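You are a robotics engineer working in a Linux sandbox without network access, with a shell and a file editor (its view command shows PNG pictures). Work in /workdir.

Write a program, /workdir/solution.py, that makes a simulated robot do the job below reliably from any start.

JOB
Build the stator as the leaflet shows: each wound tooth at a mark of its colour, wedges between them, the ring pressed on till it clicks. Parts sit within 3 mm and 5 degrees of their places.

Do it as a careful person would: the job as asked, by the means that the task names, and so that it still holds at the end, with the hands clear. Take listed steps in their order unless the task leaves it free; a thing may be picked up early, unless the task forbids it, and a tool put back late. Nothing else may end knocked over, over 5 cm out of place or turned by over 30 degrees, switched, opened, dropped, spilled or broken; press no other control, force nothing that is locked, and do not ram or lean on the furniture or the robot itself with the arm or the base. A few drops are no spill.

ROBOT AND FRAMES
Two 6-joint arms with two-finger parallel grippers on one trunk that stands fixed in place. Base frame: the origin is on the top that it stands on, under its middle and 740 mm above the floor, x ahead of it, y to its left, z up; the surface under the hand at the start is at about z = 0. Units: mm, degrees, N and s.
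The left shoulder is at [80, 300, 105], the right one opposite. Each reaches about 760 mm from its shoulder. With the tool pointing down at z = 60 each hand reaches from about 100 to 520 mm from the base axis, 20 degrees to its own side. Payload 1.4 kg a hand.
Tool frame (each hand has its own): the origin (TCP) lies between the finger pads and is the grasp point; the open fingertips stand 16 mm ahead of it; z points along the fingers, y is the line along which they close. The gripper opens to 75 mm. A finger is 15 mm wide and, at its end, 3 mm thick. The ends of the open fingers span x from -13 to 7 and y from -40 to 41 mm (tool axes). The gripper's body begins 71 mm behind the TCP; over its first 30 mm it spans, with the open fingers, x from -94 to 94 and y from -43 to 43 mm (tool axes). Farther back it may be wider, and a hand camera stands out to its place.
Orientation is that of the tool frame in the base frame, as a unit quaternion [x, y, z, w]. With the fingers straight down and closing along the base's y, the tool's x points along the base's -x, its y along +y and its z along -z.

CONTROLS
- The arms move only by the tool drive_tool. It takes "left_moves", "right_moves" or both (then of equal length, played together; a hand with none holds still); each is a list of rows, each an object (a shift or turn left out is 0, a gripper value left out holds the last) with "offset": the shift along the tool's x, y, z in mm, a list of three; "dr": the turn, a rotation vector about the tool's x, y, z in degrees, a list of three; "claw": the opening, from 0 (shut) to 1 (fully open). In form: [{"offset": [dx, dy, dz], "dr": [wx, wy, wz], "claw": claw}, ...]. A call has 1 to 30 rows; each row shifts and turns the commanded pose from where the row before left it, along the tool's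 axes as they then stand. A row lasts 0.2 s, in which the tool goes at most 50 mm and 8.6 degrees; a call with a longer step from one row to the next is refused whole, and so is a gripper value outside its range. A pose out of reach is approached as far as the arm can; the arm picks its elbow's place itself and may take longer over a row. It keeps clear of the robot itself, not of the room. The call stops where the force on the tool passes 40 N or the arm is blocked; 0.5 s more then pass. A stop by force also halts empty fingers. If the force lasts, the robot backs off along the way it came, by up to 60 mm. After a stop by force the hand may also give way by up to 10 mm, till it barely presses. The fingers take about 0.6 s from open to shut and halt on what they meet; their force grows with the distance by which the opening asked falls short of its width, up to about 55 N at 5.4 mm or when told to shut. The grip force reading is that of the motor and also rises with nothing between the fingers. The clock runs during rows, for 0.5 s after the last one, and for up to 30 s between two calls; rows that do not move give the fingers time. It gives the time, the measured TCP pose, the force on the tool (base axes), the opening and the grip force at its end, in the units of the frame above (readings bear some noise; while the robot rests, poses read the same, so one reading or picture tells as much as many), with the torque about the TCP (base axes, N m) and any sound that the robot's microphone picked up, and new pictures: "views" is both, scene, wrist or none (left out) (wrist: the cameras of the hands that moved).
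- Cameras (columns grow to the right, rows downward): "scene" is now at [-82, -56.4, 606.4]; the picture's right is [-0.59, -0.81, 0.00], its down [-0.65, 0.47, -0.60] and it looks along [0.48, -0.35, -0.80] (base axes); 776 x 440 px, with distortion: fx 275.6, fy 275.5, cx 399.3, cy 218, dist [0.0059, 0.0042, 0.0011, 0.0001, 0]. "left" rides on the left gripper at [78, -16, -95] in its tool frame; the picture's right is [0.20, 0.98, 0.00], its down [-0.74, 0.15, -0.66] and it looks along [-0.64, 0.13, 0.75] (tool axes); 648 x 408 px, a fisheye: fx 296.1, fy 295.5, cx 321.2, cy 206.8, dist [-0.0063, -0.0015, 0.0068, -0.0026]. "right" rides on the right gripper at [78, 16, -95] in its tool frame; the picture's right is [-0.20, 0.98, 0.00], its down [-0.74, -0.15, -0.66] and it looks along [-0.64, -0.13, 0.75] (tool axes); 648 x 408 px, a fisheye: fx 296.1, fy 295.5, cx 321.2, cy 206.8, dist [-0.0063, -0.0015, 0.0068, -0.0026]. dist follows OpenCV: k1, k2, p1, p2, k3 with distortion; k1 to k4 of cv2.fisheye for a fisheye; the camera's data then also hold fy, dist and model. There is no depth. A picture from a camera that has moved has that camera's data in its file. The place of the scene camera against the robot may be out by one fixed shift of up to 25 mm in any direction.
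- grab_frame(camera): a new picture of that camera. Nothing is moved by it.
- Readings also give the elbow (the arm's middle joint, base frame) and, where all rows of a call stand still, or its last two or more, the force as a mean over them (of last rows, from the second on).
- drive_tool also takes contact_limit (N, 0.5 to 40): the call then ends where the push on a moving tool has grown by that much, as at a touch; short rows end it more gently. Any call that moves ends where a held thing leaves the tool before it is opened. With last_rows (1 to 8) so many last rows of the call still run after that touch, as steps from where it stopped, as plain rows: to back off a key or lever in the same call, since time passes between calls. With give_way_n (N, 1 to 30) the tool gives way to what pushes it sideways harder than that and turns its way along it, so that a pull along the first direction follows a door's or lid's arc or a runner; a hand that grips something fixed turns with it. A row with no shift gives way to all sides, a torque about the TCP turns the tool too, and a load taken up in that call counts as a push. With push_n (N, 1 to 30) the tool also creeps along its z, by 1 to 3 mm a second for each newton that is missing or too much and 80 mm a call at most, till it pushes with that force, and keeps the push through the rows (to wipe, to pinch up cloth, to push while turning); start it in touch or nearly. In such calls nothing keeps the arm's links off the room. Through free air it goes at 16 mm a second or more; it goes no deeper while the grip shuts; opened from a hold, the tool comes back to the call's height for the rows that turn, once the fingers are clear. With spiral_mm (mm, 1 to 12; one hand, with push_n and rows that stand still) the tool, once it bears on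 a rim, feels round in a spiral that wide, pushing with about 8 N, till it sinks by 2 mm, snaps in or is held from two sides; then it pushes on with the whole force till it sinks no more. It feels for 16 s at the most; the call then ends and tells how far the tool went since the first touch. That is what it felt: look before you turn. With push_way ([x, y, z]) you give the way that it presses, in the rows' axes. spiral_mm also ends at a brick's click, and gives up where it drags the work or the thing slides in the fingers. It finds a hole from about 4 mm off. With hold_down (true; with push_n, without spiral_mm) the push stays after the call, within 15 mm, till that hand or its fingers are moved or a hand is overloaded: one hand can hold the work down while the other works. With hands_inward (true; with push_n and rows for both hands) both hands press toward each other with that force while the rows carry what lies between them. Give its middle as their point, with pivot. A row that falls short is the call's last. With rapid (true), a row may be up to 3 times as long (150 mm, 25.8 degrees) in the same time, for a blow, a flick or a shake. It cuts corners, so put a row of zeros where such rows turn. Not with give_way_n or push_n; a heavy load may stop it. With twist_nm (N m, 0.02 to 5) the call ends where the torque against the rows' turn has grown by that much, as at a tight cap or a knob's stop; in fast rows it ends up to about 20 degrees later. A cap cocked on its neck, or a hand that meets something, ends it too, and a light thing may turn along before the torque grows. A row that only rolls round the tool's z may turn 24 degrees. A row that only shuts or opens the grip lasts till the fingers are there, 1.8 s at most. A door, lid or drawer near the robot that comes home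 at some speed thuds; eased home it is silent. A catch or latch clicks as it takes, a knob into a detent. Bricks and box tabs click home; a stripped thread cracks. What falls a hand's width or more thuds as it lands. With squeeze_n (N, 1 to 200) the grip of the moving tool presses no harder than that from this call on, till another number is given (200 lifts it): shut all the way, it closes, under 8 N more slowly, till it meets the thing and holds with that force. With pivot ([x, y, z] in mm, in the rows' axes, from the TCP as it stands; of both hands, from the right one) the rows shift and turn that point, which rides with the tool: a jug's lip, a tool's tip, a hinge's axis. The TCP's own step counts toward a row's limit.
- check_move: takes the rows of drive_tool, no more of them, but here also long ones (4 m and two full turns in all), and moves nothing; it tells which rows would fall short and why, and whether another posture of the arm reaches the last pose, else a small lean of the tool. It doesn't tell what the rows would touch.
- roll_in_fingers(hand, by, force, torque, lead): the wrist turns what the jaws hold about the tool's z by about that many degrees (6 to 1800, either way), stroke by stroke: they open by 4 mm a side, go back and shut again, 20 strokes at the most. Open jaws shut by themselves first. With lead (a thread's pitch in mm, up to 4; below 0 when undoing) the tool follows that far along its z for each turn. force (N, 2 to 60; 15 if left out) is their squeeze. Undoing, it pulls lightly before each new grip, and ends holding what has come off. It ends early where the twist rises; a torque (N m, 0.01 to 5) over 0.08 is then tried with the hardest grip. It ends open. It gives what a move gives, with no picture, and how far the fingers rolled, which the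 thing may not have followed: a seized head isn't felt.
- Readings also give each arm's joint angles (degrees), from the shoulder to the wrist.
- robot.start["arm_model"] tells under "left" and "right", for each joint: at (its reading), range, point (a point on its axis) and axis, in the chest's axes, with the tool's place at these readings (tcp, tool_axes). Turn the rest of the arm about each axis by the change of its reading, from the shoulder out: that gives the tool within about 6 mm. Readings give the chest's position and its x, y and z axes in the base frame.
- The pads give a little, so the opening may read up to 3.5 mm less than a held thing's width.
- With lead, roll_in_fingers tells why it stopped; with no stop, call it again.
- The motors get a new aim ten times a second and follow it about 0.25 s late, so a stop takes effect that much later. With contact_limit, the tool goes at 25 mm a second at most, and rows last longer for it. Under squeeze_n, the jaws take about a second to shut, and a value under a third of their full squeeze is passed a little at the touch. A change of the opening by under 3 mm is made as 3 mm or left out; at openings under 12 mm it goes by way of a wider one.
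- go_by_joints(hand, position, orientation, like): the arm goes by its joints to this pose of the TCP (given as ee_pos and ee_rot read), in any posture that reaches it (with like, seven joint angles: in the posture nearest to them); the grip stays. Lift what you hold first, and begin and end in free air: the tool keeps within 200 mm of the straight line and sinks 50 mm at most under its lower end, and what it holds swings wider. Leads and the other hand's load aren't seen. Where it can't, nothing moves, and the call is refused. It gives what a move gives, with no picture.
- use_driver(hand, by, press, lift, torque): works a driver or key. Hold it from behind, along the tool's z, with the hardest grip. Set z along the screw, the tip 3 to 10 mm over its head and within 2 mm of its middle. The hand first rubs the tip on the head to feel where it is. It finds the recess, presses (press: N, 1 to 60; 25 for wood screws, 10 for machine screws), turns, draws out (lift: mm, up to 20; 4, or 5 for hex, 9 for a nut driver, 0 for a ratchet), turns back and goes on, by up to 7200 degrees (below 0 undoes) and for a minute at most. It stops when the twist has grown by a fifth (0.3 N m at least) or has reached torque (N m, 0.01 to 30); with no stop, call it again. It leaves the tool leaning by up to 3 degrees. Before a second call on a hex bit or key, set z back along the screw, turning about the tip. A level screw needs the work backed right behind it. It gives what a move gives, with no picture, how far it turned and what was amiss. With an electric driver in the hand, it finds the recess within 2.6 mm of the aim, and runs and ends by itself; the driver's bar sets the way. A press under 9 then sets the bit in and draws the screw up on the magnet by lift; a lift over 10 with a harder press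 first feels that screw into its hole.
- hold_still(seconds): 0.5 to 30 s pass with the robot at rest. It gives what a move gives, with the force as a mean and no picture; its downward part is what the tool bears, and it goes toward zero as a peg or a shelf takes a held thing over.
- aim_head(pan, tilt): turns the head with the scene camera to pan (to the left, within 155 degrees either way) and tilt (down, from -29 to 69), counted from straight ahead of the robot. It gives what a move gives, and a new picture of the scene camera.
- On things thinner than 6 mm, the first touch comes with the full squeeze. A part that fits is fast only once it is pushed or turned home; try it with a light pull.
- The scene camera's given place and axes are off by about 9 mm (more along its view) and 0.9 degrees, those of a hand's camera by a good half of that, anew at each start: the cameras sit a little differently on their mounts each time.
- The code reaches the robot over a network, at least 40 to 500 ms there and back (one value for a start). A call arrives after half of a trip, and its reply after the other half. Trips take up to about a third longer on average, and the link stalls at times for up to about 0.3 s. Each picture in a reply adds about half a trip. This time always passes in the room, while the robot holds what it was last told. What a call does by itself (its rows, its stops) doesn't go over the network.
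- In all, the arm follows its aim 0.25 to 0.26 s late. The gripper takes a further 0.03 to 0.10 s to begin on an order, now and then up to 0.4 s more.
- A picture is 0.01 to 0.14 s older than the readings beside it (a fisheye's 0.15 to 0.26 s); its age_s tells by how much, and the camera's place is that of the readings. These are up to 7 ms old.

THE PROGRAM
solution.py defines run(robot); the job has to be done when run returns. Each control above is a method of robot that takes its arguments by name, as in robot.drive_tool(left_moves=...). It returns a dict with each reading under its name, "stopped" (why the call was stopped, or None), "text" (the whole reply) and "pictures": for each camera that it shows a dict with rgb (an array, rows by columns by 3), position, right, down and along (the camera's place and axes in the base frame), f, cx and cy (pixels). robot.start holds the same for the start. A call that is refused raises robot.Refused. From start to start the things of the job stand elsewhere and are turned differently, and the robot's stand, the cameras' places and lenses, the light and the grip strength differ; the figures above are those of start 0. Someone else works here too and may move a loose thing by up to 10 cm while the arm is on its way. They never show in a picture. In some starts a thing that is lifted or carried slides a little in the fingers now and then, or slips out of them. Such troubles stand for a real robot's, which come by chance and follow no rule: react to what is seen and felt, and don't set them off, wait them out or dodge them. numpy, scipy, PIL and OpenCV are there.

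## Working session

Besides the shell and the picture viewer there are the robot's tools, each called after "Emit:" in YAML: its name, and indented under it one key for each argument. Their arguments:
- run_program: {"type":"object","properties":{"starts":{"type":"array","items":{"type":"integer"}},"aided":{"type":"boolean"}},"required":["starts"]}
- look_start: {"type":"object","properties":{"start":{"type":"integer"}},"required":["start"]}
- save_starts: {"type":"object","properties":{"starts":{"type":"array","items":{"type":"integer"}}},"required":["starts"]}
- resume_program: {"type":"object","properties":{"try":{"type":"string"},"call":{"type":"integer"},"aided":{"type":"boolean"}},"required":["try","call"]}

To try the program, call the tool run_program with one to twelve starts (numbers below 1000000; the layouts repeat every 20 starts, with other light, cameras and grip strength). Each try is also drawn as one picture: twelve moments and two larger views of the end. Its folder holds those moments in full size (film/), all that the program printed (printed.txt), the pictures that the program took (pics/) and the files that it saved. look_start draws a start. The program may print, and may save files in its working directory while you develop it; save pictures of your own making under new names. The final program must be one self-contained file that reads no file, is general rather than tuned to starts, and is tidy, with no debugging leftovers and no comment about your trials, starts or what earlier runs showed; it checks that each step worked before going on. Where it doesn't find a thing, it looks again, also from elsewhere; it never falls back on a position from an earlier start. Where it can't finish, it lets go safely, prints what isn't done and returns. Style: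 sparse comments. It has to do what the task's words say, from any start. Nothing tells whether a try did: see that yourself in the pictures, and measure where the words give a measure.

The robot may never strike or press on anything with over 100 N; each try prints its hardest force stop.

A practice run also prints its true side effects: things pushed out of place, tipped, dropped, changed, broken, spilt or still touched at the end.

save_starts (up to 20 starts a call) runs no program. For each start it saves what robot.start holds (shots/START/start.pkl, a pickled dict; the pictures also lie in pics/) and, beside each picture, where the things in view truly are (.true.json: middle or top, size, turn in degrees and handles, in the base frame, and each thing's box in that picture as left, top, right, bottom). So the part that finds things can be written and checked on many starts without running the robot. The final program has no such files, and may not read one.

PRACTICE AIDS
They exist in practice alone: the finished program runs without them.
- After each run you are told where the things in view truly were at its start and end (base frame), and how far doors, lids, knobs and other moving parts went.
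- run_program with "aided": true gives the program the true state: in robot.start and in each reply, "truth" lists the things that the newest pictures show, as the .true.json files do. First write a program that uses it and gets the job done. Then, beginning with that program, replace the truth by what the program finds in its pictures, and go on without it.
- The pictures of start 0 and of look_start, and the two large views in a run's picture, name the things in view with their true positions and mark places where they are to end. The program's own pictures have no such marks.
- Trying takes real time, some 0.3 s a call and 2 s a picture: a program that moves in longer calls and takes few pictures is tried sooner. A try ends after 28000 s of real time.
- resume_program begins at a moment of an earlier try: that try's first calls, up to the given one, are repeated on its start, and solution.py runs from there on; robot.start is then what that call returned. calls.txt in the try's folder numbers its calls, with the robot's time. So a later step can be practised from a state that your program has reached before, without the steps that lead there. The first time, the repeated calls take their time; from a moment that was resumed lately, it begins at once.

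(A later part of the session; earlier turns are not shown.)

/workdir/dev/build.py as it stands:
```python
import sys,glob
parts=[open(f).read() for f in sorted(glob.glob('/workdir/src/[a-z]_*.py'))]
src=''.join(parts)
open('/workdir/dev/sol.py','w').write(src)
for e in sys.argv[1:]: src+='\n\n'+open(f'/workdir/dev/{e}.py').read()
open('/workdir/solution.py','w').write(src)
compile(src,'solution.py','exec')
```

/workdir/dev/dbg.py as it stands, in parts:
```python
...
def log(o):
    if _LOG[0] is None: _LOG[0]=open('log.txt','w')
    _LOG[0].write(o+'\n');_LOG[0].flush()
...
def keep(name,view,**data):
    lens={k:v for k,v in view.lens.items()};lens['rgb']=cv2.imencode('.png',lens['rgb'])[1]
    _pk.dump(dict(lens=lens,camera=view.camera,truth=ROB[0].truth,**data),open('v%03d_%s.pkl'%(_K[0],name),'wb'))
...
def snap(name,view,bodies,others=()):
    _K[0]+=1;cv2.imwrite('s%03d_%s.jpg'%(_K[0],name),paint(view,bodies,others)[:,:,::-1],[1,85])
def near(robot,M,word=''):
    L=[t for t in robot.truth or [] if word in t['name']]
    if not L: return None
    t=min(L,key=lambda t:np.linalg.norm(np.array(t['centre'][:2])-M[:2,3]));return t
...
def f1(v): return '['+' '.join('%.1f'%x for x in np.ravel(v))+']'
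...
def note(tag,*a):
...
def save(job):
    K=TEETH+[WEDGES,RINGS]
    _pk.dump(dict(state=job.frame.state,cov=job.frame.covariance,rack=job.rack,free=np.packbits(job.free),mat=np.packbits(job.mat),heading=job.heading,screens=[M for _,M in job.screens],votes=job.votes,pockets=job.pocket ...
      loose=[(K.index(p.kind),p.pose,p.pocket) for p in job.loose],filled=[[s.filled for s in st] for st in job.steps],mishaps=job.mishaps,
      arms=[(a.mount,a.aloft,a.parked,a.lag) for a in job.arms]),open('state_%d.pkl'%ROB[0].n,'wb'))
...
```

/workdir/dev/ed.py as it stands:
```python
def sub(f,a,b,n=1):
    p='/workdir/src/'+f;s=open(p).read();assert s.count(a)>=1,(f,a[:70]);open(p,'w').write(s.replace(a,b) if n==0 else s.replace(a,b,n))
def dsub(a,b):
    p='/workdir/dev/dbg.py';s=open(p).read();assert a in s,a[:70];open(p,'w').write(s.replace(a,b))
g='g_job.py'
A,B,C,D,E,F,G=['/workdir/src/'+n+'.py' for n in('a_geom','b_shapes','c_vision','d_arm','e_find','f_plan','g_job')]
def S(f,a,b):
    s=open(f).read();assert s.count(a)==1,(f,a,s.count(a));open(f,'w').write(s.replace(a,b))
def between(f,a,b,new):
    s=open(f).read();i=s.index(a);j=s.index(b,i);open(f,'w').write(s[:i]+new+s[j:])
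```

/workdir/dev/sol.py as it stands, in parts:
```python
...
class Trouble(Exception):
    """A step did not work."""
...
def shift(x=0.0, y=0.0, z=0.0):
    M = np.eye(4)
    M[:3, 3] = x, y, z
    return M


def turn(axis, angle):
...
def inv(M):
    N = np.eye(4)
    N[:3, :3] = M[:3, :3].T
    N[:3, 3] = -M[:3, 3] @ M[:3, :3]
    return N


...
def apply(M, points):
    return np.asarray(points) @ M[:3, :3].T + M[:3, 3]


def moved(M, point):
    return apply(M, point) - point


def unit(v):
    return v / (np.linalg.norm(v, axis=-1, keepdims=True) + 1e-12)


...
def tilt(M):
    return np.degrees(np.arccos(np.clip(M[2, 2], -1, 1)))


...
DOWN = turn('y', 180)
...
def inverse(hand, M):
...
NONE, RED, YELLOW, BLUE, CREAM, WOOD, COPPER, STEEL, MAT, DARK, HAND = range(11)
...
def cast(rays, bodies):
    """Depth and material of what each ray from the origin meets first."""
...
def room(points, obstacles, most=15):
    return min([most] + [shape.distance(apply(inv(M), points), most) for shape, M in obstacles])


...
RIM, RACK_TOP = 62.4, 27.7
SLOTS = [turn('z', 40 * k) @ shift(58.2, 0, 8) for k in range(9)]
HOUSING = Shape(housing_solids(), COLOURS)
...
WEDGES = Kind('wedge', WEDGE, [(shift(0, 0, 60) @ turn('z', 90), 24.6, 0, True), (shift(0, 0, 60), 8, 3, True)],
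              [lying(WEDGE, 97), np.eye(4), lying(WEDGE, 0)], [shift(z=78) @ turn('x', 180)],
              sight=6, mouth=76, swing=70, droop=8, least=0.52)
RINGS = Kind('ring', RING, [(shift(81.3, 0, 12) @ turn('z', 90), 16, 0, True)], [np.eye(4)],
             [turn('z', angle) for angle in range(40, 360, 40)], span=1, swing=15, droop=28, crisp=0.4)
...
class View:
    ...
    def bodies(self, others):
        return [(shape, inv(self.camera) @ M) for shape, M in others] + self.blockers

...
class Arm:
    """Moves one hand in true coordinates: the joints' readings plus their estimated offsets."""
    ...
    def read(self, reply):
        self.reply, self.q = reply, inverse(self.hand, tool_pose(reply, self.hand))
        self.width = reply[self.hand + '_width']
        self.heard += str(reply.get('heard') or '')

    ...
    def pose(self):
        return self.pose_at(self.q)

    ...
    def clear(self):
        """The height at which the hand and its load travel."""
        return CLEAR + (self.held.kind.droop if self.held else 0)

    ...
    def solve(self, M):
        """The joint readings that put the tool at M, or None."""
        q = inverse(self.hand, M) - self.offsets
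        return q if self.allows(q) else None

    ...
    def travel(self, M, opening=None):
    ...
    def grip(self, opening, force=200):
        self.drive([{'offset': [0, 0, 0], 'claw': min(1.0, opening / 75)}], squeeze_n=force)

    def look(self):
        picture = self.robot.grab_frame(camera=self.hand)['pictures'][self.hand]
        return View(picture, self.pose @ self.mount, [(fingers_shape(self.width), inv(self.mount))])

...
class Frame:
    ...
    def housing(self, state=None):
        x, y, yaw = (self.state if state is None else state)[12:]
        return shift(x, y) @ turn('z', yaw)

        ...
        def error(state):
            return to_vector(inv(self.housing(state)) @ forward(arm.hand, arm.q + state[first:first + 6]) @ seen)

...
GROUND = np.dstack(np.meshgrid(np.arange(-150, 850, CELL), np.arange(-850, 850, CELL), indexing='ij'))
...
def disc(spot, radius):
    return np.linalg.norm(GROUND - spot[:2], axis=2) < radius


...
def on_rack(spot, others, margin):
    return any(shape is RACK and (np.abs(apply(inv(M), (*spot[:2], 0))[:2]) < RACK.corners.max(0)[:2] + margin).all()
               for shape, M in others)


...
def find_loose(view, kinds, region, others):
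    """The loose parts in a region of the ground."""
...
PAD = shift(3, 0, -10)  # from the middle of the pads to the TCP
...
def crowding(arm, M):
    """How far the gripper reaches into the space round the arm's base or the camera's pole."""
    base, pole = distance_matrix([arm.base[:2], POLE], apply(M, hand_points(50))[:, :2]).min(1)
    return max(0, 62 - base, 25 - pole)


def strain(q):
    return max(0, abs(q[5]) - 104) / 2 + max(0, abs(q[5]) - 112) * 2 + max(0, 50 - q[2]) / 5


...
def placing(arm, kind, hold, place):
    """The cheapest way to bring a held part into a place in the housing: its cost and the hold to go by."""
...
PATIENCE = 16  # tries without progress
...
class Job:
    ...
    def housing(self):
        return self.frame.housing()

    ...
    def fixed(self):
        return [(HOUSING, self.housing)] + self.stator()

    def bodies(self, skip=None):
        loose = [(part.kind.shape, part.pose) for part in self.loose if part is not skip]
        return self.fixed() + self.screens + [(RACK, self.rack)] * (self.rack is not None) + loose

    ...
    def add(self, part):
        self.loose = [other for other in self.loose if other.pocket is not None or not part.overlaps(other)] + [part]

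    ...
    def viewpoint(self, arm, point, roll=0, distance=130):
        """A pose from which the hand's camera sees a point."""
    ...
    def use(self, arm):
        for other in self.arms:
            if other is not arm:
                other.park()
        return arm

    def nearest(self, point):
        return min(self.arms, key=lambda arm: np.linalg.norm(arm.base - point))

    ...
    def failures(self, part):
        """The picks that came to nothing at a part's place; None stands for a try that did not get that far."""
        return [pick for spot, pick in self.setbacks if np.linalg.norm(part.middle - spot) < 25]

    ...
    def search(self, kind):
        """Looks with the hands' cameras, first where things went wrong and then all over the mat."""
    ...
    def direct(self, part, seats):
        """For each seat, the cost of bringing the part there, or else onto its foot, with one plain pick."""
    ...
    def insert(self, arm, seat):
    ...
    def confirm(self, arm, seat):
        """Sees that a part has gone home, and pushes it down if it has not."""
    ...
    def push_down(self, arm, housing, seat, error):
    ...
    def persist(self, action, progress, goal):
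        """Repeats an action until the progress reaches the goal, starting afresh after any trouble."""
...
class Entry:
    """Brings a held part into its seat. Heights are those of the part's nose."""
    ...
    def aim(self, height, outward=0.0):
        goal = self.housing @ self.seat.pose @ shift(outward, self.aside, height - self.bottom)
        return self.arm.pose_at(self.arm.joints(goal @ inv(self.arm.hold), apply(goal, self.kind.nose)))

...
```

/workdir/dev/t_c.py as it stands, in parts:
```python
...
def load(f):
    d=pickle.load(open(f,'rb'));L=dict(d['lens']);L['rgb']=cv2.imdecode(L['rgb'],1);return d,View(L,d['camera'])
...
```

```bash
cd /workdir && cat src/c_vision.py; sed -n 1,122p src/a_geom.py | grep -n "def \|^[A-Z]"; sed -n 1,60p src/b_shapes.py
```

```text
# ---------------------------------------------------------------- pictures

def camera_pose(picture):
    M = shift(*picture['position'])
    u, _, v = np.linalg.svd(np.array([picture[axis] for axis in ('right', 'down', 'along')]).T)
    M[:3, :3] = u @ v
    return M


def ramp(x, width):
    return np.float32(np.clip(0.5 + x / width, 0, 1))


def sample(image, uv):
    uv = np.float32(uv)
    return cv2.remap(image, uv[..., 0].copy(), uv[..., 1].copy(), cv2.INTER_LINEAR)


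class View:
    """A picture, its camera's pose, and for each material a map of where it shows."""

    def __init__(self, picture, camera, blockers=()):
        self.lens, self.camera, self.blockers = picture, camera, list(blockers)
        self.rgb = np.float32(picture['rgb'])
        smooth = cv2.GaussianBlur(self.rgb, (0, 0), 0.7)
        log, value = np.log(smooth + 6), smooth.max(2)
        a, b = log[..., 0] - log[..., 1], log[..., 2] - log[..., 1]
        green = (a < -0.08) & (a > -0.45) & (b < -0.03) & (b > -0.45) & (value > 40)
        bright = 240
        if green.sum() > 500:  # the mat tells the colour cast and the exposure
            a, b = a - np.median(a[green]) - 0.18, b - np.median(b[green]) - 0.16
            bright = min(bright, 1.42 * np.median(value[green]))
        lit, glare = ramp(value - 22, 14), ramp(value - bright, 20) * ramp(0.07 - b, 0.08)
        woody = ramp(a - np.interp(value, (150, 200), (0.18, 0.125)), 0.08)
        self.maps = {
            RED: ramp(a - 0.45, 0.25) * ramp(b + 0.08 + 0.3 * a, 0.2) * lit,
            YELLOW: ramp(-b - 0.62, 0.3) * ramp(0.05 - a - 0.3 * b, 0.2) * lit,
            BLUE: ramp(b - a - 0.4, 0.3) * ramp(b - 0.12, 0.15) * lit,
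            COPPER: ramp(a - 0.3, 0.2) * ramp(-b - 0.08 - 0.3 * a, 0.2) * ramp(a + 0.3 * b - 0.05, 0.2),
            CREAM: (np.maximum(ramp(-b - 0.15, 0.1), glare) * ramp(b + 0.62, 0.2) * ramp(a + 0.07, 0.08) * (1 - woody)
                    * ramp(value - 55, 30)),
            WOOD: woody * ramp(0.6 - a, 0.2) * ramp(-b - 0.2, 0.1),
            MAT: ramp(-a - 0.09, 0.1) * ramp(-b - 0.06, 0.1) * lit,
            STEEL: ramp(0.14 - np.hypot(a, b), 0.12)}
        self.maps[DARK] = self.maps[STEEL] * ramp(125 - value, 50)

    def project(self, points):
        """Pixels of points in the camera's frame."""
        k, (x, y, z) = self.lens['dist'], np.moveaxis(points, -1, 0)
        if self.lens['model'] == 'fisheye':
            r = np.hypot(x, y) + 1e-9
            t = np.arctan2(r, z)
            scale = t * np.polyval([*k[::-1], 1], t * t) / r
            u, v = x * scale, y * scale
        else:
            x, y = x / np.maximum(z, 1e-6), y / np.maximum(z, 1e-6)
            r2 = x * x + y * y
            scale = np.polyval([k[4], k[1], k[0], 1], r2)
            u = x * scale + 2 * k[2] * x * y + k[3] * (r2 + 2 * x * x)
            v = y * scale + 2 * k[3] * x * y + k[2] * (r2 + 2 * y * y)
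        return np.stack([self.lens['f'] * u + self.lens['cx'], self.lens['fy'] * v + self.lens['cy']], -1)

    def pixels(self, points):
        return self.project(apply(inv(self.camera), points))

    def inside(self, uv, margin=4):
        height, width = self.rgb.shape[:2]
        u, v = uv[..., 0], uv[..., 1]
        ok = (u > margin) & (u < width - 1 - margin) & (v > margin) & (v < height - 1 - margin)
        if self.lens['model'] == 'fisheye':
            ok &= np.hypot(u - self.lens['cx'], v - self.lens['cy']) < 315 - margin
        return ok

    def overhead(self, points, z, image):
        """An image as it looks from above, at the ground points, if all it shows lay at height z."""
        uv = self.pixels(np.dstack([points, np.full(points.shape[:2], z)]))
        return sample(image, np.where(self.inside(uv, 0)[..., None], uv, -9))

    def bodies(self, others):
        return [(shape, inv(self.camera) @ M) for shape, M in others] + self.blockers

    def outline(self, shape, M, others):
        """The shape's visible edge points that border a key material, with the materials on both sides."""
        M = inv(self.camera) @ M
        points, bodies = apply(M, shape.points), [(shape, M)] + self.bodies(others)
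        distance, rays = np.linalg.norm(points, axis=1), unit(points)
        across = np.cross(rays, shape.tangents @ M[:3, :3].T)
        i = np.flatnonzero(self.inside(self.project(points)) & (np.linalg.norm(across, axis=1) > 0.25))
        across = unit(across)

        def beside(px):
            pairs = np.vstack([rays[i] + across[i] * side * px / self.lens['f'] for side in (-1, 1)])
            return (x.reshape(2, -1) for x in cast(unit(pairs), bodies))

        depth, near = beside(0.15)
        key = np.isin(near, shape.keys) & (np.abs(depth - distance[i]) < 1)
        ok = (near[0] != near[1]) & key.any(0) & (depth.min(0) > distance[i] - 1) & (near != HAND).all(0)
        i, near, key = i[ok], near[:, ok], key[:, ok]
        _, far = beside(2)
        ok = ((far == near) | (~key & (far != near[::-1]) & (far != HAND))).all(0)
        i, near, first = i[ok], near[:, ok], key[0, ok]
        outward = across[i] * np.where(first, 1, -1)[:, None] @ M[:3, :3]
        return i, outward, np.where(first, near[0], near[1]), np.where(first, near[1], near[0])

    def edges(self, shape, M, others, reach):
        """For each outline point: the edge found within reach pixels, its normal and a weight."""
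        i, outward, inner, outer = self.outline(shape, M, others)
        if not len(i):
            return np.zeros((0, 3)), np.zeros((0, 2)), np.zeros((0, 2)), np.zeros(0)
        points = shape.points[i]
        uv = self.pixels(apply(M, points))
        along = unit(self.pixels(apply(M, points + 0.1 * shape.tangents[i])) - uv)
        normal = along[:, ::-1] * [1, -1]
        normal *= np.sign(((self.pixels(apply(M, points + 0.1 * outward)) - uv) * normal).sum(1))[:, None]
        steps = np.arange(-2 * reach - 7, 2 * reach + 8) / 2
        lines = uv[:, None] + steps[:, None] * normal[:, None]

        def profile(image, k):
            return sum(sample(image, lines[k] + side * along[k, None]) for side in (-1, 0, 1)) / 3

        def fall(materials):
            values = np.zeros(lines.shape[:2], np.float32)
            for material in set(materials) & set(self.maps):
                values[materials == material] = profile(self.maps[material], materials == material)
            return cv2.filter2D(values, -1, np.float32([[1, 1, 1, 0.5, 0, -0.5, -1, -1, -1]]) / 3.5)

        step, rows = fall(inner), np.arange(len(i))
        merit = step * (1 - 0.5 * fall(np.where(outer == NONE, MAT, outer))) * np.exp(-0.35 * (steps / reach) ** 2)
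        j = merit[:, 7:-7].argmax(1) + 7
        weight = np.clip(2.5 * step[rows, j] - 0.4, 0, 1) * self.inside(lines[rows, j], 2)
        colours = profile(self.rgb, rows)[rows[:, None], j[:, None] + np.arange(-6, 7)]
        level = (colours * (colours[:, 1:4].mean(1) - colours[:, -4:-1].mean(1))[:, None]).sum(2)
        slope = level[:, :-2] - level[:, 2:]
        k = slope[:, 1:-1].argmax(1) + 1
        a, b, c = slope[rows, k - 1], slope[rows, k], slope[rows, k + 1]
        found = steps[j] + (k - 5 + np.clip(0.5 * (a - c) / np.minimum(a - 2 * b + c, -1e-6), -0.5, 0.5)) / 2
        return points, uv + found[:, None] * normal, normal, weight


class Fit:
    """The pose that lays a shape's outline on the edges in one or more views.

    sights: pairs of view and shape; spread: how far the guess may be off, in the shape's axes.
    """

    def __init__(self, sights, guess, spread, others=(), reaches=(8, 5, 3, 2)):
        prior = np.diag(1 / np.square(spread, dtype=float))
        self.pose, self.score, self.count, self.information = guess, 0, 0, prior
        for reach in reaches:
            found = [(view, *view.edges(shape, self.pose, others, reach)) for view, shape in sights]
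            weight = np.concatenate([edge[-1] for edge in found])
            if len(weight) < 8:
                return
            points = np.vstack([edge[1] for edge in found])
            for k in range(1, 5):
                error = self.errors(found, self.pose)
                pull = np.stack([self.errors(found, self.pose @ shift(*d / 100)) - error for d in np.eye(3)], 1) * 100
                J, scale = np.c_[pull, np.radians(np.cross(points, pull))], max(0.5, 0.6 * reach / k)
                w = weight / (1 + (error / scale) ** 2) / max(1, scale) ** 2
                self.information = J.T @ (J * w[:, None]) + prior
                step = np.linalg.solve(self.information, J.T @ (w * error) + prior @ to_vector(inv(guess) @ self.pose))
                self.pose = self.pose @ from_vector(-step)
        self.count = (weight * (np.abs(self.errors(found, self.pose)) < 1)).sum()
        self.score = self.count / len(weight)

    @staticmethod
    def errors(found, M):
        return np.concatenate([((view.pixels(apply(M, points)) - uv) * normal).sum(1)
                               for view, points, uv, normal, _ in found])
3:Units are mm, degrees and N. Poses are 4x4 matrices.
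22:def shift(x=0.0, y=0.0, z=0.0):
28:def turn(axis, angle):
37:def inv(M):
44:def to_vector(M):
48:def from_vector(v):
54:def apply(M, points):
58:def moved(M, point):
62:def unit(v):
66:def bearing(v):
70:def tilt(M):
74:def apart(A, B):
78:def twist(A, B):
85:DOWN = turn('y', 180)
86:BASE = {'left': np.array([60.0, 300, 105]), 'right': np.array([60.0, -300, 105])}
87:LOWEST = np.array([-145, -85, 32, -85, -85, -116.0])
88:HIGHEST = np.array([145, 115, 170, 86.8, 85, 116.0])
89:WRIST_TO_TOOL = shift(-44.05, 0, -166.3) @ DOWN
92:def links(hand, q):
99:def forward(hand, q):
103:def bulk(hand, q):
110:def inverse(hand, M):


# ---------------------------------------------------------------- shapes

NONE, RED, YELLOW, BLUE, CREAM, WOOD, COPPER, STEEL, MAT, DARK, HAND = range(11)
COLOURS = (RED, YELLOW, BLUE)


class Shape:
    """Convex solids, each of one material. The outlines of the key materials are sought in pictures."""

    def __init__(self, solids, keys=()):
        self.keys, self.first, planes, points, tangents = keys, [], [], [], []
        for corners, _ in solids:
            hull = ConvexHull(corners)
            self.first.append(len(planes))
            planes += list(np.unique(hull.equations.round(4), axis=0))
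            for i, neighbours in enumerate(hull.neighbors):
                for k, j in enumerate(neighbours):
                    if j > i and hull.equations[i, :3] @ hull.equations[j, :3] < 0.9995:
                        a, b = corners[np.delete(hull.simplices[i], k)]
                        n = int(np.linalg.norm(b - a) / 2 + 0.6)
                        points += [a + (b - a) * (t + 0.5) / n for t in range(n)]
                        tangents += [unit(b - a)] * n
        self.planes, self.points, self.tangents = np.float32(planes), np.array(points), np.array(tangents)
        self.materials = np.array([material for _, material in solids])
        self.corners = np.vstack([corners for corners, _ in solids])
        self.middle = (self.corners.min(0) + self.corners.max(0)) / 2
        self.radius = np.linalg.norm(self.corners - self.middle, axis=1).max()

    def distance(self, points, most):
        """Roughly how far the nearest of the points lies outside."""
        points = points[np.linalg.norm(points - self.middle, axis=1) < self.radius + most]
        if not len(points):
            return most
        return np.maximum.reduceat(points @ self.planes[:, :3].T + self.planes[:, 3], self.first, 1).min()


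def cast(rays, bodies):
    """Depth and material of what each ray from the origin meets first."""
    depth, material = np.full(len(rays), np.inf), np.full(len(rays), NONE)
    for shape, M in bodies:
        c = apply(M, shape.middle)
        near = np.flatnonzero(c @ c - np.maximum(rays @ c, 0) ** 2 < shape.radius ** 2)
        batch = 100000 // len(shape.planes)
        for i in (near[k:k + batch] for k in range(0, len(near), batch)):
            slope = np.float32(rays[i] @ M[:3, :3]) @ shape.planes[:, :3].T
            slope[slope == 0] = 1e-9
            t = -(shape.planes[:, :3] @ np.float32(inv(M)[:3, 3]) + shape.planes[:, 3]) / slope
            enter = np.maximum.reduceat(np.where(slope < 0, t, 0), shape.first, 1)
            enter[enter >= np.minimum.reduceat(np.where(slope > 0, t, np.inf), shape.first, 1)] = np.inf
            nearer = enter.min(1) < depth[i]
            depth[i[nearer]], material[i[nearer]] = enter.min(1)[nearer], shape.materials[enter.argmin(1)[nearer]]
    return depth, material


def room(points, obstacles, most=15):
    return min([most] + [shape.distance(apply(inv(M), points), most) for shape, M in obstacles])
```

```bash
cd /workdir && export OMP_NUM_THREADS=1 && python dev/build.py && cp /tmp/solution_064.py solution.py && cat > /tmp/t3.py <<'EOF'
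import sys,pickle,glob,json
sys.path.insert(0,'/workdir/dev')
exec(open('/workdir/dev/sol.py').read());exec(open('/workdir/dev/dbg.py').read())
st0=pickle.load(open(sorted(glob.glob('/workdir/shots/*/start.pkl'))[0],'rb'))
class R:
    start=st0
    def grab_frame(s,camera): return st0
arms=[Arm(R(),h) for h in('left','right')]
seen={}
for f in glob.glob('/workdir/runs/0[56]*/state_*.pkl'):
    s=int(f.split('start')[1].split('/')[0])%20
    if s not in seen:
        d=pickle.load(open(f,'rb'));seen[s]=d['state'][12:]
for s in sorted(seen):
    H=shift(*seen[s][:2])@turn('z',seen[s][2]);o=''
    for arm in arms:
        E=[]
        for slot in SLOTS:
            M=shift(z=RIM-21.4)@H@slot@shift(0.6,0,41)@DOWN@PAD
            q=inverse(arm.hand,M);E.append(q[2])
        o+=' %s %.0f..%.0f'%(arm.hand,min(E),max(E))
    print(s,seen[s],o)
for r in range(300,620,20):
    M=shift(60+r,300,92+10)@DOWN;print(r,inverse('left',M)[1:4],inverse('left',shift(z=35)@M)[1:4],arms[0].solve(shift(z=35)@M) is not None)
EOF
python /tmp/t3.py; sed -n 85,122p src/a_geom.py
```

```text
0 [ 352.9 -261.1   59.6]  left 14..14 right 76..124
1 [349.7  31.1  58.1]  left 14..105 right 14..93
2 [355.8 244.9  61. ]  left 74..123 right 14..14
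3 [ 336.8 -268.2   58.4]  left 14..14 right 82..127
4 [348.6  40.6  60.2]  left 14..106 right 14..91
5 [ 434.7 -158.   103. ]  left 14..14 right 14..102
6 [353.3 -54.6  60.8]  left 14..87 right 22..108
7 [354.7 245.2  60.9]  left 74..123 right 14..14
8 [360.6 146.6  60.9]  left 58..116 right 14..55
9 [343.6 148.3  61.3]  left 66..120 right 14..58
10 [355.  142.1  60.5]  left 59..117 right 14..58
11 [355.7  43.7  60.8]  left 14..106 right 14..89
12 [364.7 238.5  59.9]  left 70..121 right 14..14
13 [361.   40.4  60. ]  left 14..104 right 14..89
14 [ 446.5 -150.4  105. ]  left 14..14 right 14..99
15 [352.2 145.2  60.8]  left 61..118 right 14..58
16 [363.2 -49.5  61.5]  left 14..86 right 14..105
17 [348.5  40.9  60.6]  left 14..106 right 14..91
18 [ 434.7 -142.   105.3]  left 14..14 right 14..100
19 [360.2 -62.1  59.6]  left 14..83 right 20..107
300 [15.9 91.6 72.5] [15.9 83.6 80.4] True
320 [20.4 85.7 73.9] [20.6 77.4 82. ] True
340 [25.1 79.1 75.8] [25.6 70.3 84. ] True
360 [30.  71.8 78.2] [31.  62.2 86.8] False
380 [35.4 63.4 81.2] [37.2 52.4 90.5] False
400 [41.5 53.2 85.3] [45.1 38.8 96.1] False
420 [49.4 39.3 91.3] [ 58.1  14.5 107.4] False
440 [ 62.6  14.5 103. ] [ 59.2  14.5 106.3] False
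460 [ 63.5  14.5 102. ] [ 60.3  14.5 105.2] False
480 [ 64.4  14.5 101.1] [ 61.3  14.5 104.3] False
500 [ 65.3  14.5 100.2] [ 62.2  14.5 103.3] False
520 [66.1 14.5 99.4] [ 63.1  14.5 102.5] False
540 [66.8 14.5 98.7] [ 63.9  14.5 101.6] False
560 [67.5 14.5 98. ] [ 64.7  14.5 100.9] False
580 [68.2 14.5 97.3] [ 65.4  14.5 100.1] False
600 [68.8 14.5 96.7] [66.1 14.5 99.4] False
DOWN = turn('y', 180)
BASE = {'left': np.array([60.0, 300, 105]), 'right': np.array([60.0, -300, 105])}
LOWEST = np.array([-145, -85, 32, -85, -85, -116.0])
HIGHEST = np.array([145, 115, 170, 86.8, 85, 116.0])
WRIST_TO_TOOL = shift(-44.05, 0, -166.3) @ DOWN


def links(hand, q):
    """The poses of forearm, wrist and tool."""
    forearm = shift(*BASE[hand]) @ turn('z', q[0]) @ shift(20) @ turn('y', q[1]) @ shift(z=264) @ turn('y', q[2] - 90)
    wrist = forearm @ shift(245, 0, 60) @ turn('y', q[3] - 90) @ shift(z=-74)
    return forearm, wrist, wrist @ turn('x', q[4]) @ turn('z', q[5]) @ WRIST_TO_TOOL


def forward(hand, q):
    return links(hand, q)[-1]


def bulk(hand, q):
    """The middles of balls, 50 mm in radius, that cover the arm from the elbow on."""
    middles = ([(0, 0, 0), (50, 0, 50), (115, 0, 60), (180, 0, 60), (245, 0, 60)], [(0, 0, 0), (45, 0, 0), (90, 0, 0)],
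               [(-44, 0, -130), (-60, 0, -86), (0, 0, -86), (70, 0, -100)])
    return np.vstack([apply(M, points) for M, points in zip(links(hand, q), middles)])


def inverse(hand, M):
    W = M @ inv(WRIST_TO_TOOL)
    c = W[:3, 3] - BASE[hand]
    yaw = bearing(c)
    N = turn('z', -yaw) @ W
    pitch = np.arctan2(N[0, 2], N[2, 2])
    r, z = np.hypot(c[0], c[1]) + 74 * np.sin(pitch) - 20, c[2] + 74 * np.cos(pitch)
    upper, fore = 264, np.hypot(245, 60)
    span = np.clip(np.hypot(r, z), 20, upper + fore - 0.01)
    shoulder = 90 - bearing((r, z)) - np.degrees(np.arccos((upper ** 2 + span ** 2 - fore ** 2) / (2 * upper * span)))
    elbow = 180 + bearing((245, 60)) - np.degrees(np.arccos((upper ** 2 + fore ** 2 - span ** 2) / (2 * upper * fore)))
    return np.array([yaw, shoulder, elbow, np.degrees(pitch) + 180 - shoulder - elbow,
                     -np.degrees(np.arcsin(np.clip(N[1, 2], -1, 1))), bearing((N[1, 1], N[1, 0]))])
```

```bash
cd /workdir && cat > /tmp/st.py <<'EOF'
import glob,re,numpy as np
np.set_printoptions(precision=1,suppress=True,linewidth=200)
R=[]
for f in sorted(glob.glob('runs/0[4-6]*/log.txt')):
    if int(f[5:8])<49: continue
    last=None;n=0;plan=''
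    for l in open(f,errors='ignore'):
        m=re.search(r' down depth (\S+) of (\S+) nose \[(.*?)\] rot \[(.*?)\] F \[(.*?)\]',l)
        if m: last=[float(m[1]),float(m[2]),*map(float,m[3].split()),*map(float,m[4].split())];n+=1
        if ' plan ' in l: n=0;last=None;plan=l.split(' plan ')[1].strip()
        m=re.search(r' confirm .* at \[(.*?)\](.*)',l)
        if m and last and 'tooth' in plan:
            R.append((f[5:-8],l.split()[0],n,last,list(map(float,m[1].split())),re.sub(r'.*\] ','',plan)[:60],m[2][:50]));last=None
print(len(R))
T=np.array([np.hypot(r[3][4],r[3][5]) for r in R]);print(np.percentile(T,[50,90,95,99,100]))
E=np.array([r[4] for r in R]);print(np.percentile(np.abs(E),[50,90,99,100],axis=0))
for r,t in zip(R,T):
    if t>3 or r[4][2]>3 or np.hypot(*r[4][:2])>3 : print(r[0],int(r[0].split('start')[1])%20,r[1],r[2],np.array(r[3]),np.array(r[4]),r[5])
EOF
python /tmp/st.py | cut -c1-200
```

```text
1006
[0.3 0.7 1.  2.8 7.7]
[[ 0.3  0.4  0.7  0.2  0.2  1.4]
 [ 0.7  1.   1.4  0.5  0.4  3.2]
 [ 1.1  1.6  2.3  0.9  0.8  3.6]
 [ 7.4  4.7 42.5  1.9  6.   3.9]]
049_start143 3 #79 1 [17.2 20.7  1.6  0.1  0.4 -0.4  0.5] [ 1.1 -4.7 42.5 -0.   0.6  2.6] right w38 cost 0.0 roll -96 tilt 1 -> seat 120
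049_start154 14 #162 1 [14.8 16.8 -1.5 -0.1 -3.6  1.5 -0.2] [-0.3 -0.8 -0.4  0.5  0.   3.3] right w38 cost 4.5 roll -108 tilt 11 -> seat 40
054_start234 14 #56 1 [16.3 17.3  0.2  0.3 -0.1 -0.4 -0. ] [-2.8 -2.6 -0.3 -1.9  2.3 -0.2] right w38 cost 2.7 roll -19 tilt 10 -> seat 120
054_start234 14 #168 1 [15.1 18.5 -1.9  0.2 -3.5  0.9 -0.5] [-0.8 -0.  -0.3  0.1 -0.1 -0. ] right w38 cost 4.1 roll -107 tilt 11 -> seat 40
054_start239 19 #201 1 [15.  21.4  0.  -2.3 -0.8 -1.7  0.2] [-7.4  1.1 -1.  -0.2  6.  -2.1] left w38 cost 2.7 roll 93 tilt 10 -> seat -80
056_start266 6 #124 2 [21.9 19.9  0.6 -1.4 -3.8 -0.   0. ] [-0.2 -0.2 -1.2 -0.3  0.4 -3.4] left w38 cost 0.5 roll -105 tilt 1 -> seat 0
056_start276 16 #99 1 [13.4 19.6 -1.8  1.1  2.8  1.9  0.1] [ 0.2  1.1  0.5  0.1 -0.2 -3.6] left w38 cost 0.0 roll -47 tilt 3 -> seat 120
056_start276 16 #254 3 [18.9 16.6  0.5  2.9  5.8 -5.   0.6] [ 1.4  1.8 20.8  1.5 -4.5 -0.2] left w38 cost 5.5 roll 111 tilt 11 -> seat -160
057_start292 12 #163 3 [20.  20.9 -0.3 -0.9 -0.2  0.2 -0. ] [-2.2  2.6 -1.7  0.4  1.4 -3. ] left w38 cost 0.0 roll 20 tilt 1 -> seat -80
058_start305 5 #109 3 [26.2 24.9  0.3 -1.1 -0.  -0.2 -0.3] [ -1.    4.6 -12.3   1.7  -4.2   2. ] right w38 cost 21.0 roll -56 tilt 13 -> seat -120
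```

```bash
cd /workdir && cat dev/t_1038.py dev/t_1038b.py dev/t_c.py | cut -c1-240; sed -n 338,520p runs/064_start1038/calls.txt | grep grab | awk '{printf "%s ",$1}'; echo; ls runs/064_start1038/pics/*.png | sed 's/.*\///' | sort -V | awk -F_ '$1>360 && $1<500' | tr '\n' ' '
```

```text
from t_mv import *
exec(open('/workdir/dev/dbg.py').read().split('def snap')[0].split('_K=[0]')[1].replace('def keep','def keep_'))
P='/workdir/runs/064_start1038/pics/'
H=shift(434.5,-145.3)@turn('z',-15)
def seat_at(a): return turn('z',a)@shift(58.2,0,8)
seat=[p for p in SEATS[2] if abs(bearing((H@p)[:,0])+175)<5][0]
def prep(n,hand='left',widths=(38,47,50)):
    L=json.load(open(P+'%d_%s.json'%(n,hand)));L['rgb']=cv2.imread(P+'%d_%s.png'%(n,hand))[:,:,::-1]
    v=View(L,camera_pose(L));s=block(v,widths)
    st=[(k.shape,p) for k,ps in zip(KINDS[:3],SEATS) for p in ps if p is not seat]
    W=Shape(housing_solids()+[(apply(p,c),m) for col,ps in zip(COLOURS,SEATS) for p in ps if p is not seat for c,m in tooth_solids(col)],COLOURS)
    g=match(v,W,[H],35,[])[0][1]
    f=Fit([(v,W)],g,(10,10,10,3,3,3),[],(16,10,6,4,3,2));f=Fit([(v,W)],f.pose,(10,10,10,3,3,3),[],(6,4,3,2))
    f2=Fit([(v,HOUSING)],f.pose,(5,5,5,.7,.7,.7),[(s_,f.pose@p) for s_,p in st])
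    print(n,'fingers %.2f W %.2f (%d) H %.2f (%d) diff'%(s,f.score,f.count,f2.score,f2.count),to_vector(inv(f.pose)@f2.pose))
    v.camera=inv(f.pose)@v.camera;return v,[(HOUSING,np.eye(4))]+st
if __name__=='__main__':
  sh=TEETH[2].shape;out=[]
  for n in(400,418,442,462,467,477,493):
    v,o=prep(n)
    if n<477:
        f=max((Fit([(v,sh)],seat@shift(x,y,z),(6,6,8,4,4,4),o,(12,8,5,3,2)) for x in(-8,0) for y in(-8,0,8) for z in(44,52,60,68)),key=lambda f:f.count)
    else:
        seated=Fit([(v,sh)],seat,(1.5,1.5,5,1.5,1.5,3),o,(5,3,2));f=likeliest(v,sh,seated,[seat@e for e in ASTRAY],o,1.15)
        print('   seated %.2f'%seated.score,to_vector(inv(seat)@seated.pose))
    e=inv(seat)@f.pose;print('   tooth %.2f %d'%(f.score,f.count),to_vector(e),'nose',moved(e,TEETH[2].nose))
    out.append(paint(v,[(sh,f.pose)],o)[:560,300:1100])
  out.append(out[0]*0);cv2.imwrite('/tmp/a.png',cv2.resize(np.vstack([np.hstack(out[:4]),np.hstack(out[4:])]),None,fx=.5,fy=.5,interpolation=cv2.INTER_AREA)[:,:,::-1])
from t_1038 import *
L0=json.load(open(P+'000_left.json'));print({k:v for k,v in L0.items() if k not in('dist',)}.keys())
old=MOUNTS['left'];new=inv(from_vector(np.array([7.3,1.5,-4.2,.5,.3,-.4])))@old;off=np.array([.5,.3,1.8,2.7,3.5,1.6])
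H=shift(432.7,-139.5)@turn('z',-13.8)
st=[(k.shape,p) for k,ps in zip(KINDS[:3],SEATS) for p in ps if p is not seat]
W=Shape(housing_solids()+[(apply(p,c),m) for col,ps in zip(COLOURS,SEATS) for p in ps if p is not seat for c,m in tooth_solids(col)],COLOURS)
sh=TEETH[2].shape;out=[];V={}
for n in(394,400,410,418,442,462,467,477):
    L=json.load(open(P+'%d_left.json'%n));L['rgb']=cv2.imread(P+'%d_left.png'%n)[:,:,::-1]
    q=inverse('left',camera_pose(L)@inv(old));tool=forward('left',q+off)
    v=View(L,tool@new,[(fingers_shape(38 if n<477 else 47),inv(new))])
    t=max((Fit([(v,sh)],H@seat@shift(0,0,0)@inv(shift(*(H@seat)[:3,3]))@shift(*apply(tool,(-3,0,10))-(0,0,41)+(0,0,z))@shift(*(H@seat)[:3,3])@inv(shift(*(H@seat)[:3,3])) if 0 else shift(*apply(tool,(-3,0,10))-(0,0,41+z))@turn('z',bearing((H
    o=[(s,H@p) for s,p in st]+[(sh,t.pose)]
    a=Fit([(v,HOUSING)],H,(5,5,5,.7,.7,.7),o)
    g=match(v,W,[H],30,[(sh,t.pose)])[0][1];b=Fit([(v,W)],g,(8,8,8,1.5,1.5,1.5),[(sh,t.pose)],(12,8,5,3,2))
    c=Fit([(v,HOUSING)],b.pose,(5,5,5,.7,.7,.7),[(s,b.pose@p) for s,p in st]+[(sh,t.pose)])
    w=Fit([(v,W)],H,(5,5,5,.7,.7,.7),[(sh,t.pose)])
    print(n,'q',q.round(),'tilt %.0f tooth %.2f'%(tilt(tool@DOWN),t.score),'dH',to_vector(inv(H)@b.pose))
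    for name,f in(('marks',a),('W',w),('W+match',b),('marks|W',c)):
        e=inv(f.pose@seat)@t.pose;S=np.sqrt(np.diag(np.linalg.inv(f.information)))
        print('    %-8s %.2f %3d nose'%(name,f.score,f.count),moved(e,TEETH[2].nose),to_vector(e)[3:],'sd',S[:3].round(2))
    out.append(paint(v,[(sh,t.pose),(W,b.pose)],[])[:560,400:1200])
cv2.imwrite('/tmp/a.png',cv2.resize(np.vstack([np.hstack(out[:4]),np.hstack(out[4:])]),None,fx=.5,fy=.5,interpolation=cv2.INTER_AREA)[:,:,::-1])
import sys,pickle,glob,re
sys.path.insert(0,'/workdir/dev')
from sol import *
def load(f):
    d=pickle.load(open(f,'rb'));L=dict(d['lens']);L['rgb']=cv2.imdecode(L['rgb'],1);return d,View(L,d['camera'])
if __name__=='__main__':
  rows=[]
  for R in sorted(glob.glob('/workdir/runs/05[0467]_start*')):
    f=R+'/v001_survey.pkl'
    try: d,v=load(f)
    except Exception: continue
    m=re.search(r'survey .*rack \[(\S+) (\S+)\]',open(R+'/log.txt',errors='ignore').readline() if 0 else [l for l in open(R+'/log.txt',errors='ignore') if ' survey ' in l][0])
    mat=np.median(v.rgb[v.maps[MAT]>.5],0)
    if not m: print(R[-12:],'no rack',mat);continue
    c=np.array([float(m[1]),float(m[2])]);P=GROUND[disc(c,50)];px=sample(v.rgb,v.pixels(np.c_[P,np.full(len(P),27.7)])[None])[0]
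    lg=np.log(px+6);a=lg[:,0]-lg[:,1];ok=px.max(1)>np.percentile(px.max(1),50)
    wood=np.median(px[ok&(a>np.percentile(a[ok],60))],0);top=np.median(px[px[:,2]>np.percentile(px[:,2],96)],0)
    uv=v.pixels(np.c_[P,np.full(len(P),27.7)])[None];rows.append((mat[1],R[-12:],mat,wood,top,sample(v.maps[WOOD],uv).mean(),sample(v.maps[CREAM],uv).mean()))
  rows.sort(key=lambda r:r[0])
  for r in rows[:3]+rows[3:-10:4]+rows[-10:]: print(r[1],*[x.astype(int) for x in r[2:5]],'wood %.2f cream %.2f'%r[5:])
  d,v=load('/workdir/runs/057_start288/v097_survey.pkl');print('lying',sample(v.rgb,v.pixels(np.array([[[145,141,7.]]]))))
338 343 346 354 359 369 376 386 399 409 418 423 432 448 452 454 463 467 478 493 495 504 506 517 
361_right.png 367_right.png 378_right.png 383_left.png 386_left.png 394_left.png 400_left.png 410_left.png 418_left.png 428_left.png 442_left.png 453_left.png 462_left.png 467_left.png 477_left.png 493_left.png 498_right.png 
```

```bash
cd /workdir/dev && python - <<'EOF'
from ed import *
# reach
S(F,"""            cost = lean / 2 + max(0, lean - 4) ** 2 / 1.5 + strain(arm.solve(leant)) + crowding(arm, leant)
""","""            cost = (lean / 2 + max(0, lean - 4) ** 2 / 1.5 + strain(arm.solve(leant)) + crowding(arm, leant)
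                    + max(0, np.linalg.norm(tool[:2, 3] - arm.base[:2]) - 470) / 4)
""")
S(F,'''        """Whether a part that stands so against it is too far off. A tooth can only be too high."""
        miss = moved(error, self.kind.shape.middle)
        return max(np.linalg.norm(miss), 0.6 * tilt(error)) > window if self.kind is WEDGES else miss[2] > window
''','''        """Whether a part that stands so against it is too far off. A tooth has no play in its slot."""
        miss = moved(error, self.kind.shape.middle)
        if self.kind is WEDGES:
            return max(np.linalg.norm(miss), 0.6 * tilt(error)) > window
        return miss[2] > window or self.missed(error)

    def missed(self, error):
        """Whether a part that stands so against it is beside it altogether."""
        return np.hypot(*moved(error, self.kind.shape.middle)[:2]) > (14 if self.kind is WEDGES else 9)
''')
S(G,"itertools.product((0, -8, 8), range(0, 57, 7), (0, -8, 8, -18, 18, -30))]","itertools.product((0, -8, 8, -19), range(0, 57, 7), (0, -8, 8, -18, 18, -30))]")
S(G,"""        return error, sharp or seat.kind is not WEDGES or error[2, 3] > 8
""","""        return error, sharp or error[2, 3] > 8 or not (seat.kind is WEDGES or seat.missed(error))
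""")
S(G,"""            if error is None:
                seat.filled = False
                raise Trouble(f'the {seat.kind.name} is not in its place')
            if moved(error, seat.kind.crown)[2] < 2.5:
                return housing, error
            self.push_down(arm, housing, seat, error)
""","""            if error is not None and moved(error, seat.kind.crown)[2] > 2.5:
                self.push_down(arm, housing, seat, error)
            elif error is None or seat.missed(error):
                seat.filled = False
                raise Trouble(f'the {seat.kind.name} is not in its place')
            else:
                return housing, error
""")
S(G,"""        if error is None:
            self.confirm(arm, seat)
""","""        if error is None or seat.missed(error):
            self.confirm(arm, seat)
""")
S(G,"""        return depth > 9 and abs(outward) < 5 and abs(aside) < 9
""","""        return depth > 9 and abs(outward) < 5 and abs(aside) < 9 and tilt(self.arm.pose @ self.arm.hold) < 9
""")
# inside the housing
S(E,'''def locate(view''','''def in_housing(spot, others):
    return any(shape is HOUSING and np.linalg.norm(spot[:2] - M[:2, 3]) < 70 for shape, M in others)


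def locate(view''')
S(E,"""    rests = [(0, rest) for rest in kind.rests]
""","""    floor = FLOOR * in_housing(spot, others)
    rests = [(floor, rest) for rest in kind.rests]
""")
S(E,"ground = level * on_rack(apply(fit.pose, kind.shape.middle), others, 10)","ground = level if on_rack(apply(fit.pose, kind.shape.middle), others, 10) else floor")
S(E,"""        if kind is WEDGES:
            rays = unit(apply(inv(view.camera) @ shift(z=kind.sight), np.pad(GROUND.reshape(-1, 2), ((0, 0), (0, 1)))))
            known = np.uint8(cast(rays, view.bodies(others))[1] == CREAM).reshape(seen.shape)
            seen = seen * (1 - cv2.dilate(known, np.ones((3, 3))))
""","""        rays = unit(apply(inv(view.camera) @ shift(z=kind.sight), np.pad(GROUND.reshape(-1, 2), ((0, 0), (0, 1)))))
        known = np.uint8(cast(rays, view.bodies(others))[1] == kind.shape.keys[0]).reshape(seen.shape)
        seen = seen * (1 - cv2.dilate(known, np.ones((3, 3))))
        if kind is WEDGES:
""")
S(B,"RIM, RACK_TOP = 62.4, 27.7\nSLOTS = [turn('z', 40 * k) @ shift(58.2, 0, 8) for k in range(9)]","FLOOR, RIM, RACK_TOP = 8, 62.4, 27.7\nSLOTS = [turn('z', 40 * k) @ shift(58.2, 0, FLOOR) for k in range(9)]")
S(G,"shift(57.2, 0, 8)","shift(57.2, 0, FLOOR)")
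S(G,"""        note('survey', self, view)
        self.search(kind)
""",'''        note('survey', self, view)
        if self.mishaps and kind in self.missing() and kind is not RINGS:
            self.look_inside(kind)
        self.search(kind)

    def look_inside(self, kind):
        """Looks for a part that has fallen into the housing."""
        middle, others = apply(self.housing, (0, 0, 30)), self.fixed()
        arm = self.use(self.nearest(middle))
        for roll in (-80, 80, 0):
            arm.travel(self.viewpoint(arm, middle, roll, 100), 75)
            view = arm.look()
            strays = [part for part in find_loose(view, [kind], disc(middle, 66), others)
                      if in_housing(part.middle, others) and room(part.middle[None], others) > 3]
            note('inside', view, strays, self, kind)
            if strays:
                return self.add(strays[0])
''')
S(G,"""        costs = np.array([self.direct(part, seats) + 25 * len(self.failures(part)) for part in parts])
""","""        costs = np.array([self.direct(part, seats) + 25 * len(self.failures(part)) - 60 * self.fallen_in(part)
                          for part in parts])
""")
S(G,'''    def missing(self):''','''    def fallen_in(self, part):
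        return in_housing(part.middle, self.fixed())

    def missing(self):''')
S(G,"""        hemmed = len(self.failures(part)) % 3 == 2 and part.pocket is None and part.kind is not RINGS
        self.setbacks.append((part.middle, None))
        if hemmed:
""","""        movable = part.pocket is None and part.kind is not RINGS and not self.fallen_in(part)
        self.setbacks.append((part.middle, None))
        if movable and len(self.failures(part)) % 3 == 0:
""")
dsub("    elif tag=='glance':","""    elif tag=='inside':
        view,strays,job,kind=a;t=near(rb,job.housing@shift(),'');o=' '.join('%s tilt %.0f'%(f1(p.middle-job.housing[:3,3]),tilt(p.pose)) for p in strays)+' TRUE '+' '.join('%s %s'%(f1(np.array(t['centre'])-job.housing[:3,3]),t['tilt']) for t in rb.truth or [] if kind.name.split()[0] in t['name'] and np.linalg.norm(np.array(t['centre'][:2])-job.housing[:2,3])<100 and (t['tilt']>5 or np.linalg.norm(np.array(t['centre'][:2])-job.housing[:2,3])<50 or t['centre'][2]>50))
        snap(tag,view,[(p.kind.shape,p.pose) for p in strays],job.fixed());keep(tag,view,housing=job.housing,kind=kind.name,filled=[[s.filled for s in st] for st in job.steps]);save(job)
    elif tag=='glance':""")
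open('x_drop3.py','w').write('''_take=Job.take
RNG=np.random.default_rng()
def take(self,part,seat,seats):
    arm,goal=_take(self,part,seat,seats)
    n=sum(s.filled for st in self.steps for s in st)
    if isinstance(goal,Seat) and n in WHEN:
        WHEN.clear();arm.hold=placing(arm,goal.kind,arm.hold,self.housing@goal.pose)[1];e=Entry(self,arm,goal,self.housing)
        e.aside=RNG.uniform(-25,25);arm.travel(e.aim(e.top,RNG.uniform(-85,-25)))
        arm.held=None;arm.grip(60);log('DROP %d at %s'%(n,f1(arm.pose[:3,3]-self.housing[:3,3])));raise Trouble('dropped')
    return arm,goal
Job.take=take
def build(self):
    n=int(RNG.choice([0,1,2,3,4,5]));WHEN.add(n)
    self.persist(self.prepare, lambda: self.prepared, True)
    seats=list(itertools.chain(*self.steps))
    self.persist(self.advance, lambda: sum(s.filled for s in seats), n//3*3+3)
Job.build=build;WHEN=set();PATIENCE=6
''')
EOF
cd /workdir && python dev/build.py dbg x_drop3
```

```text
(no output)
```

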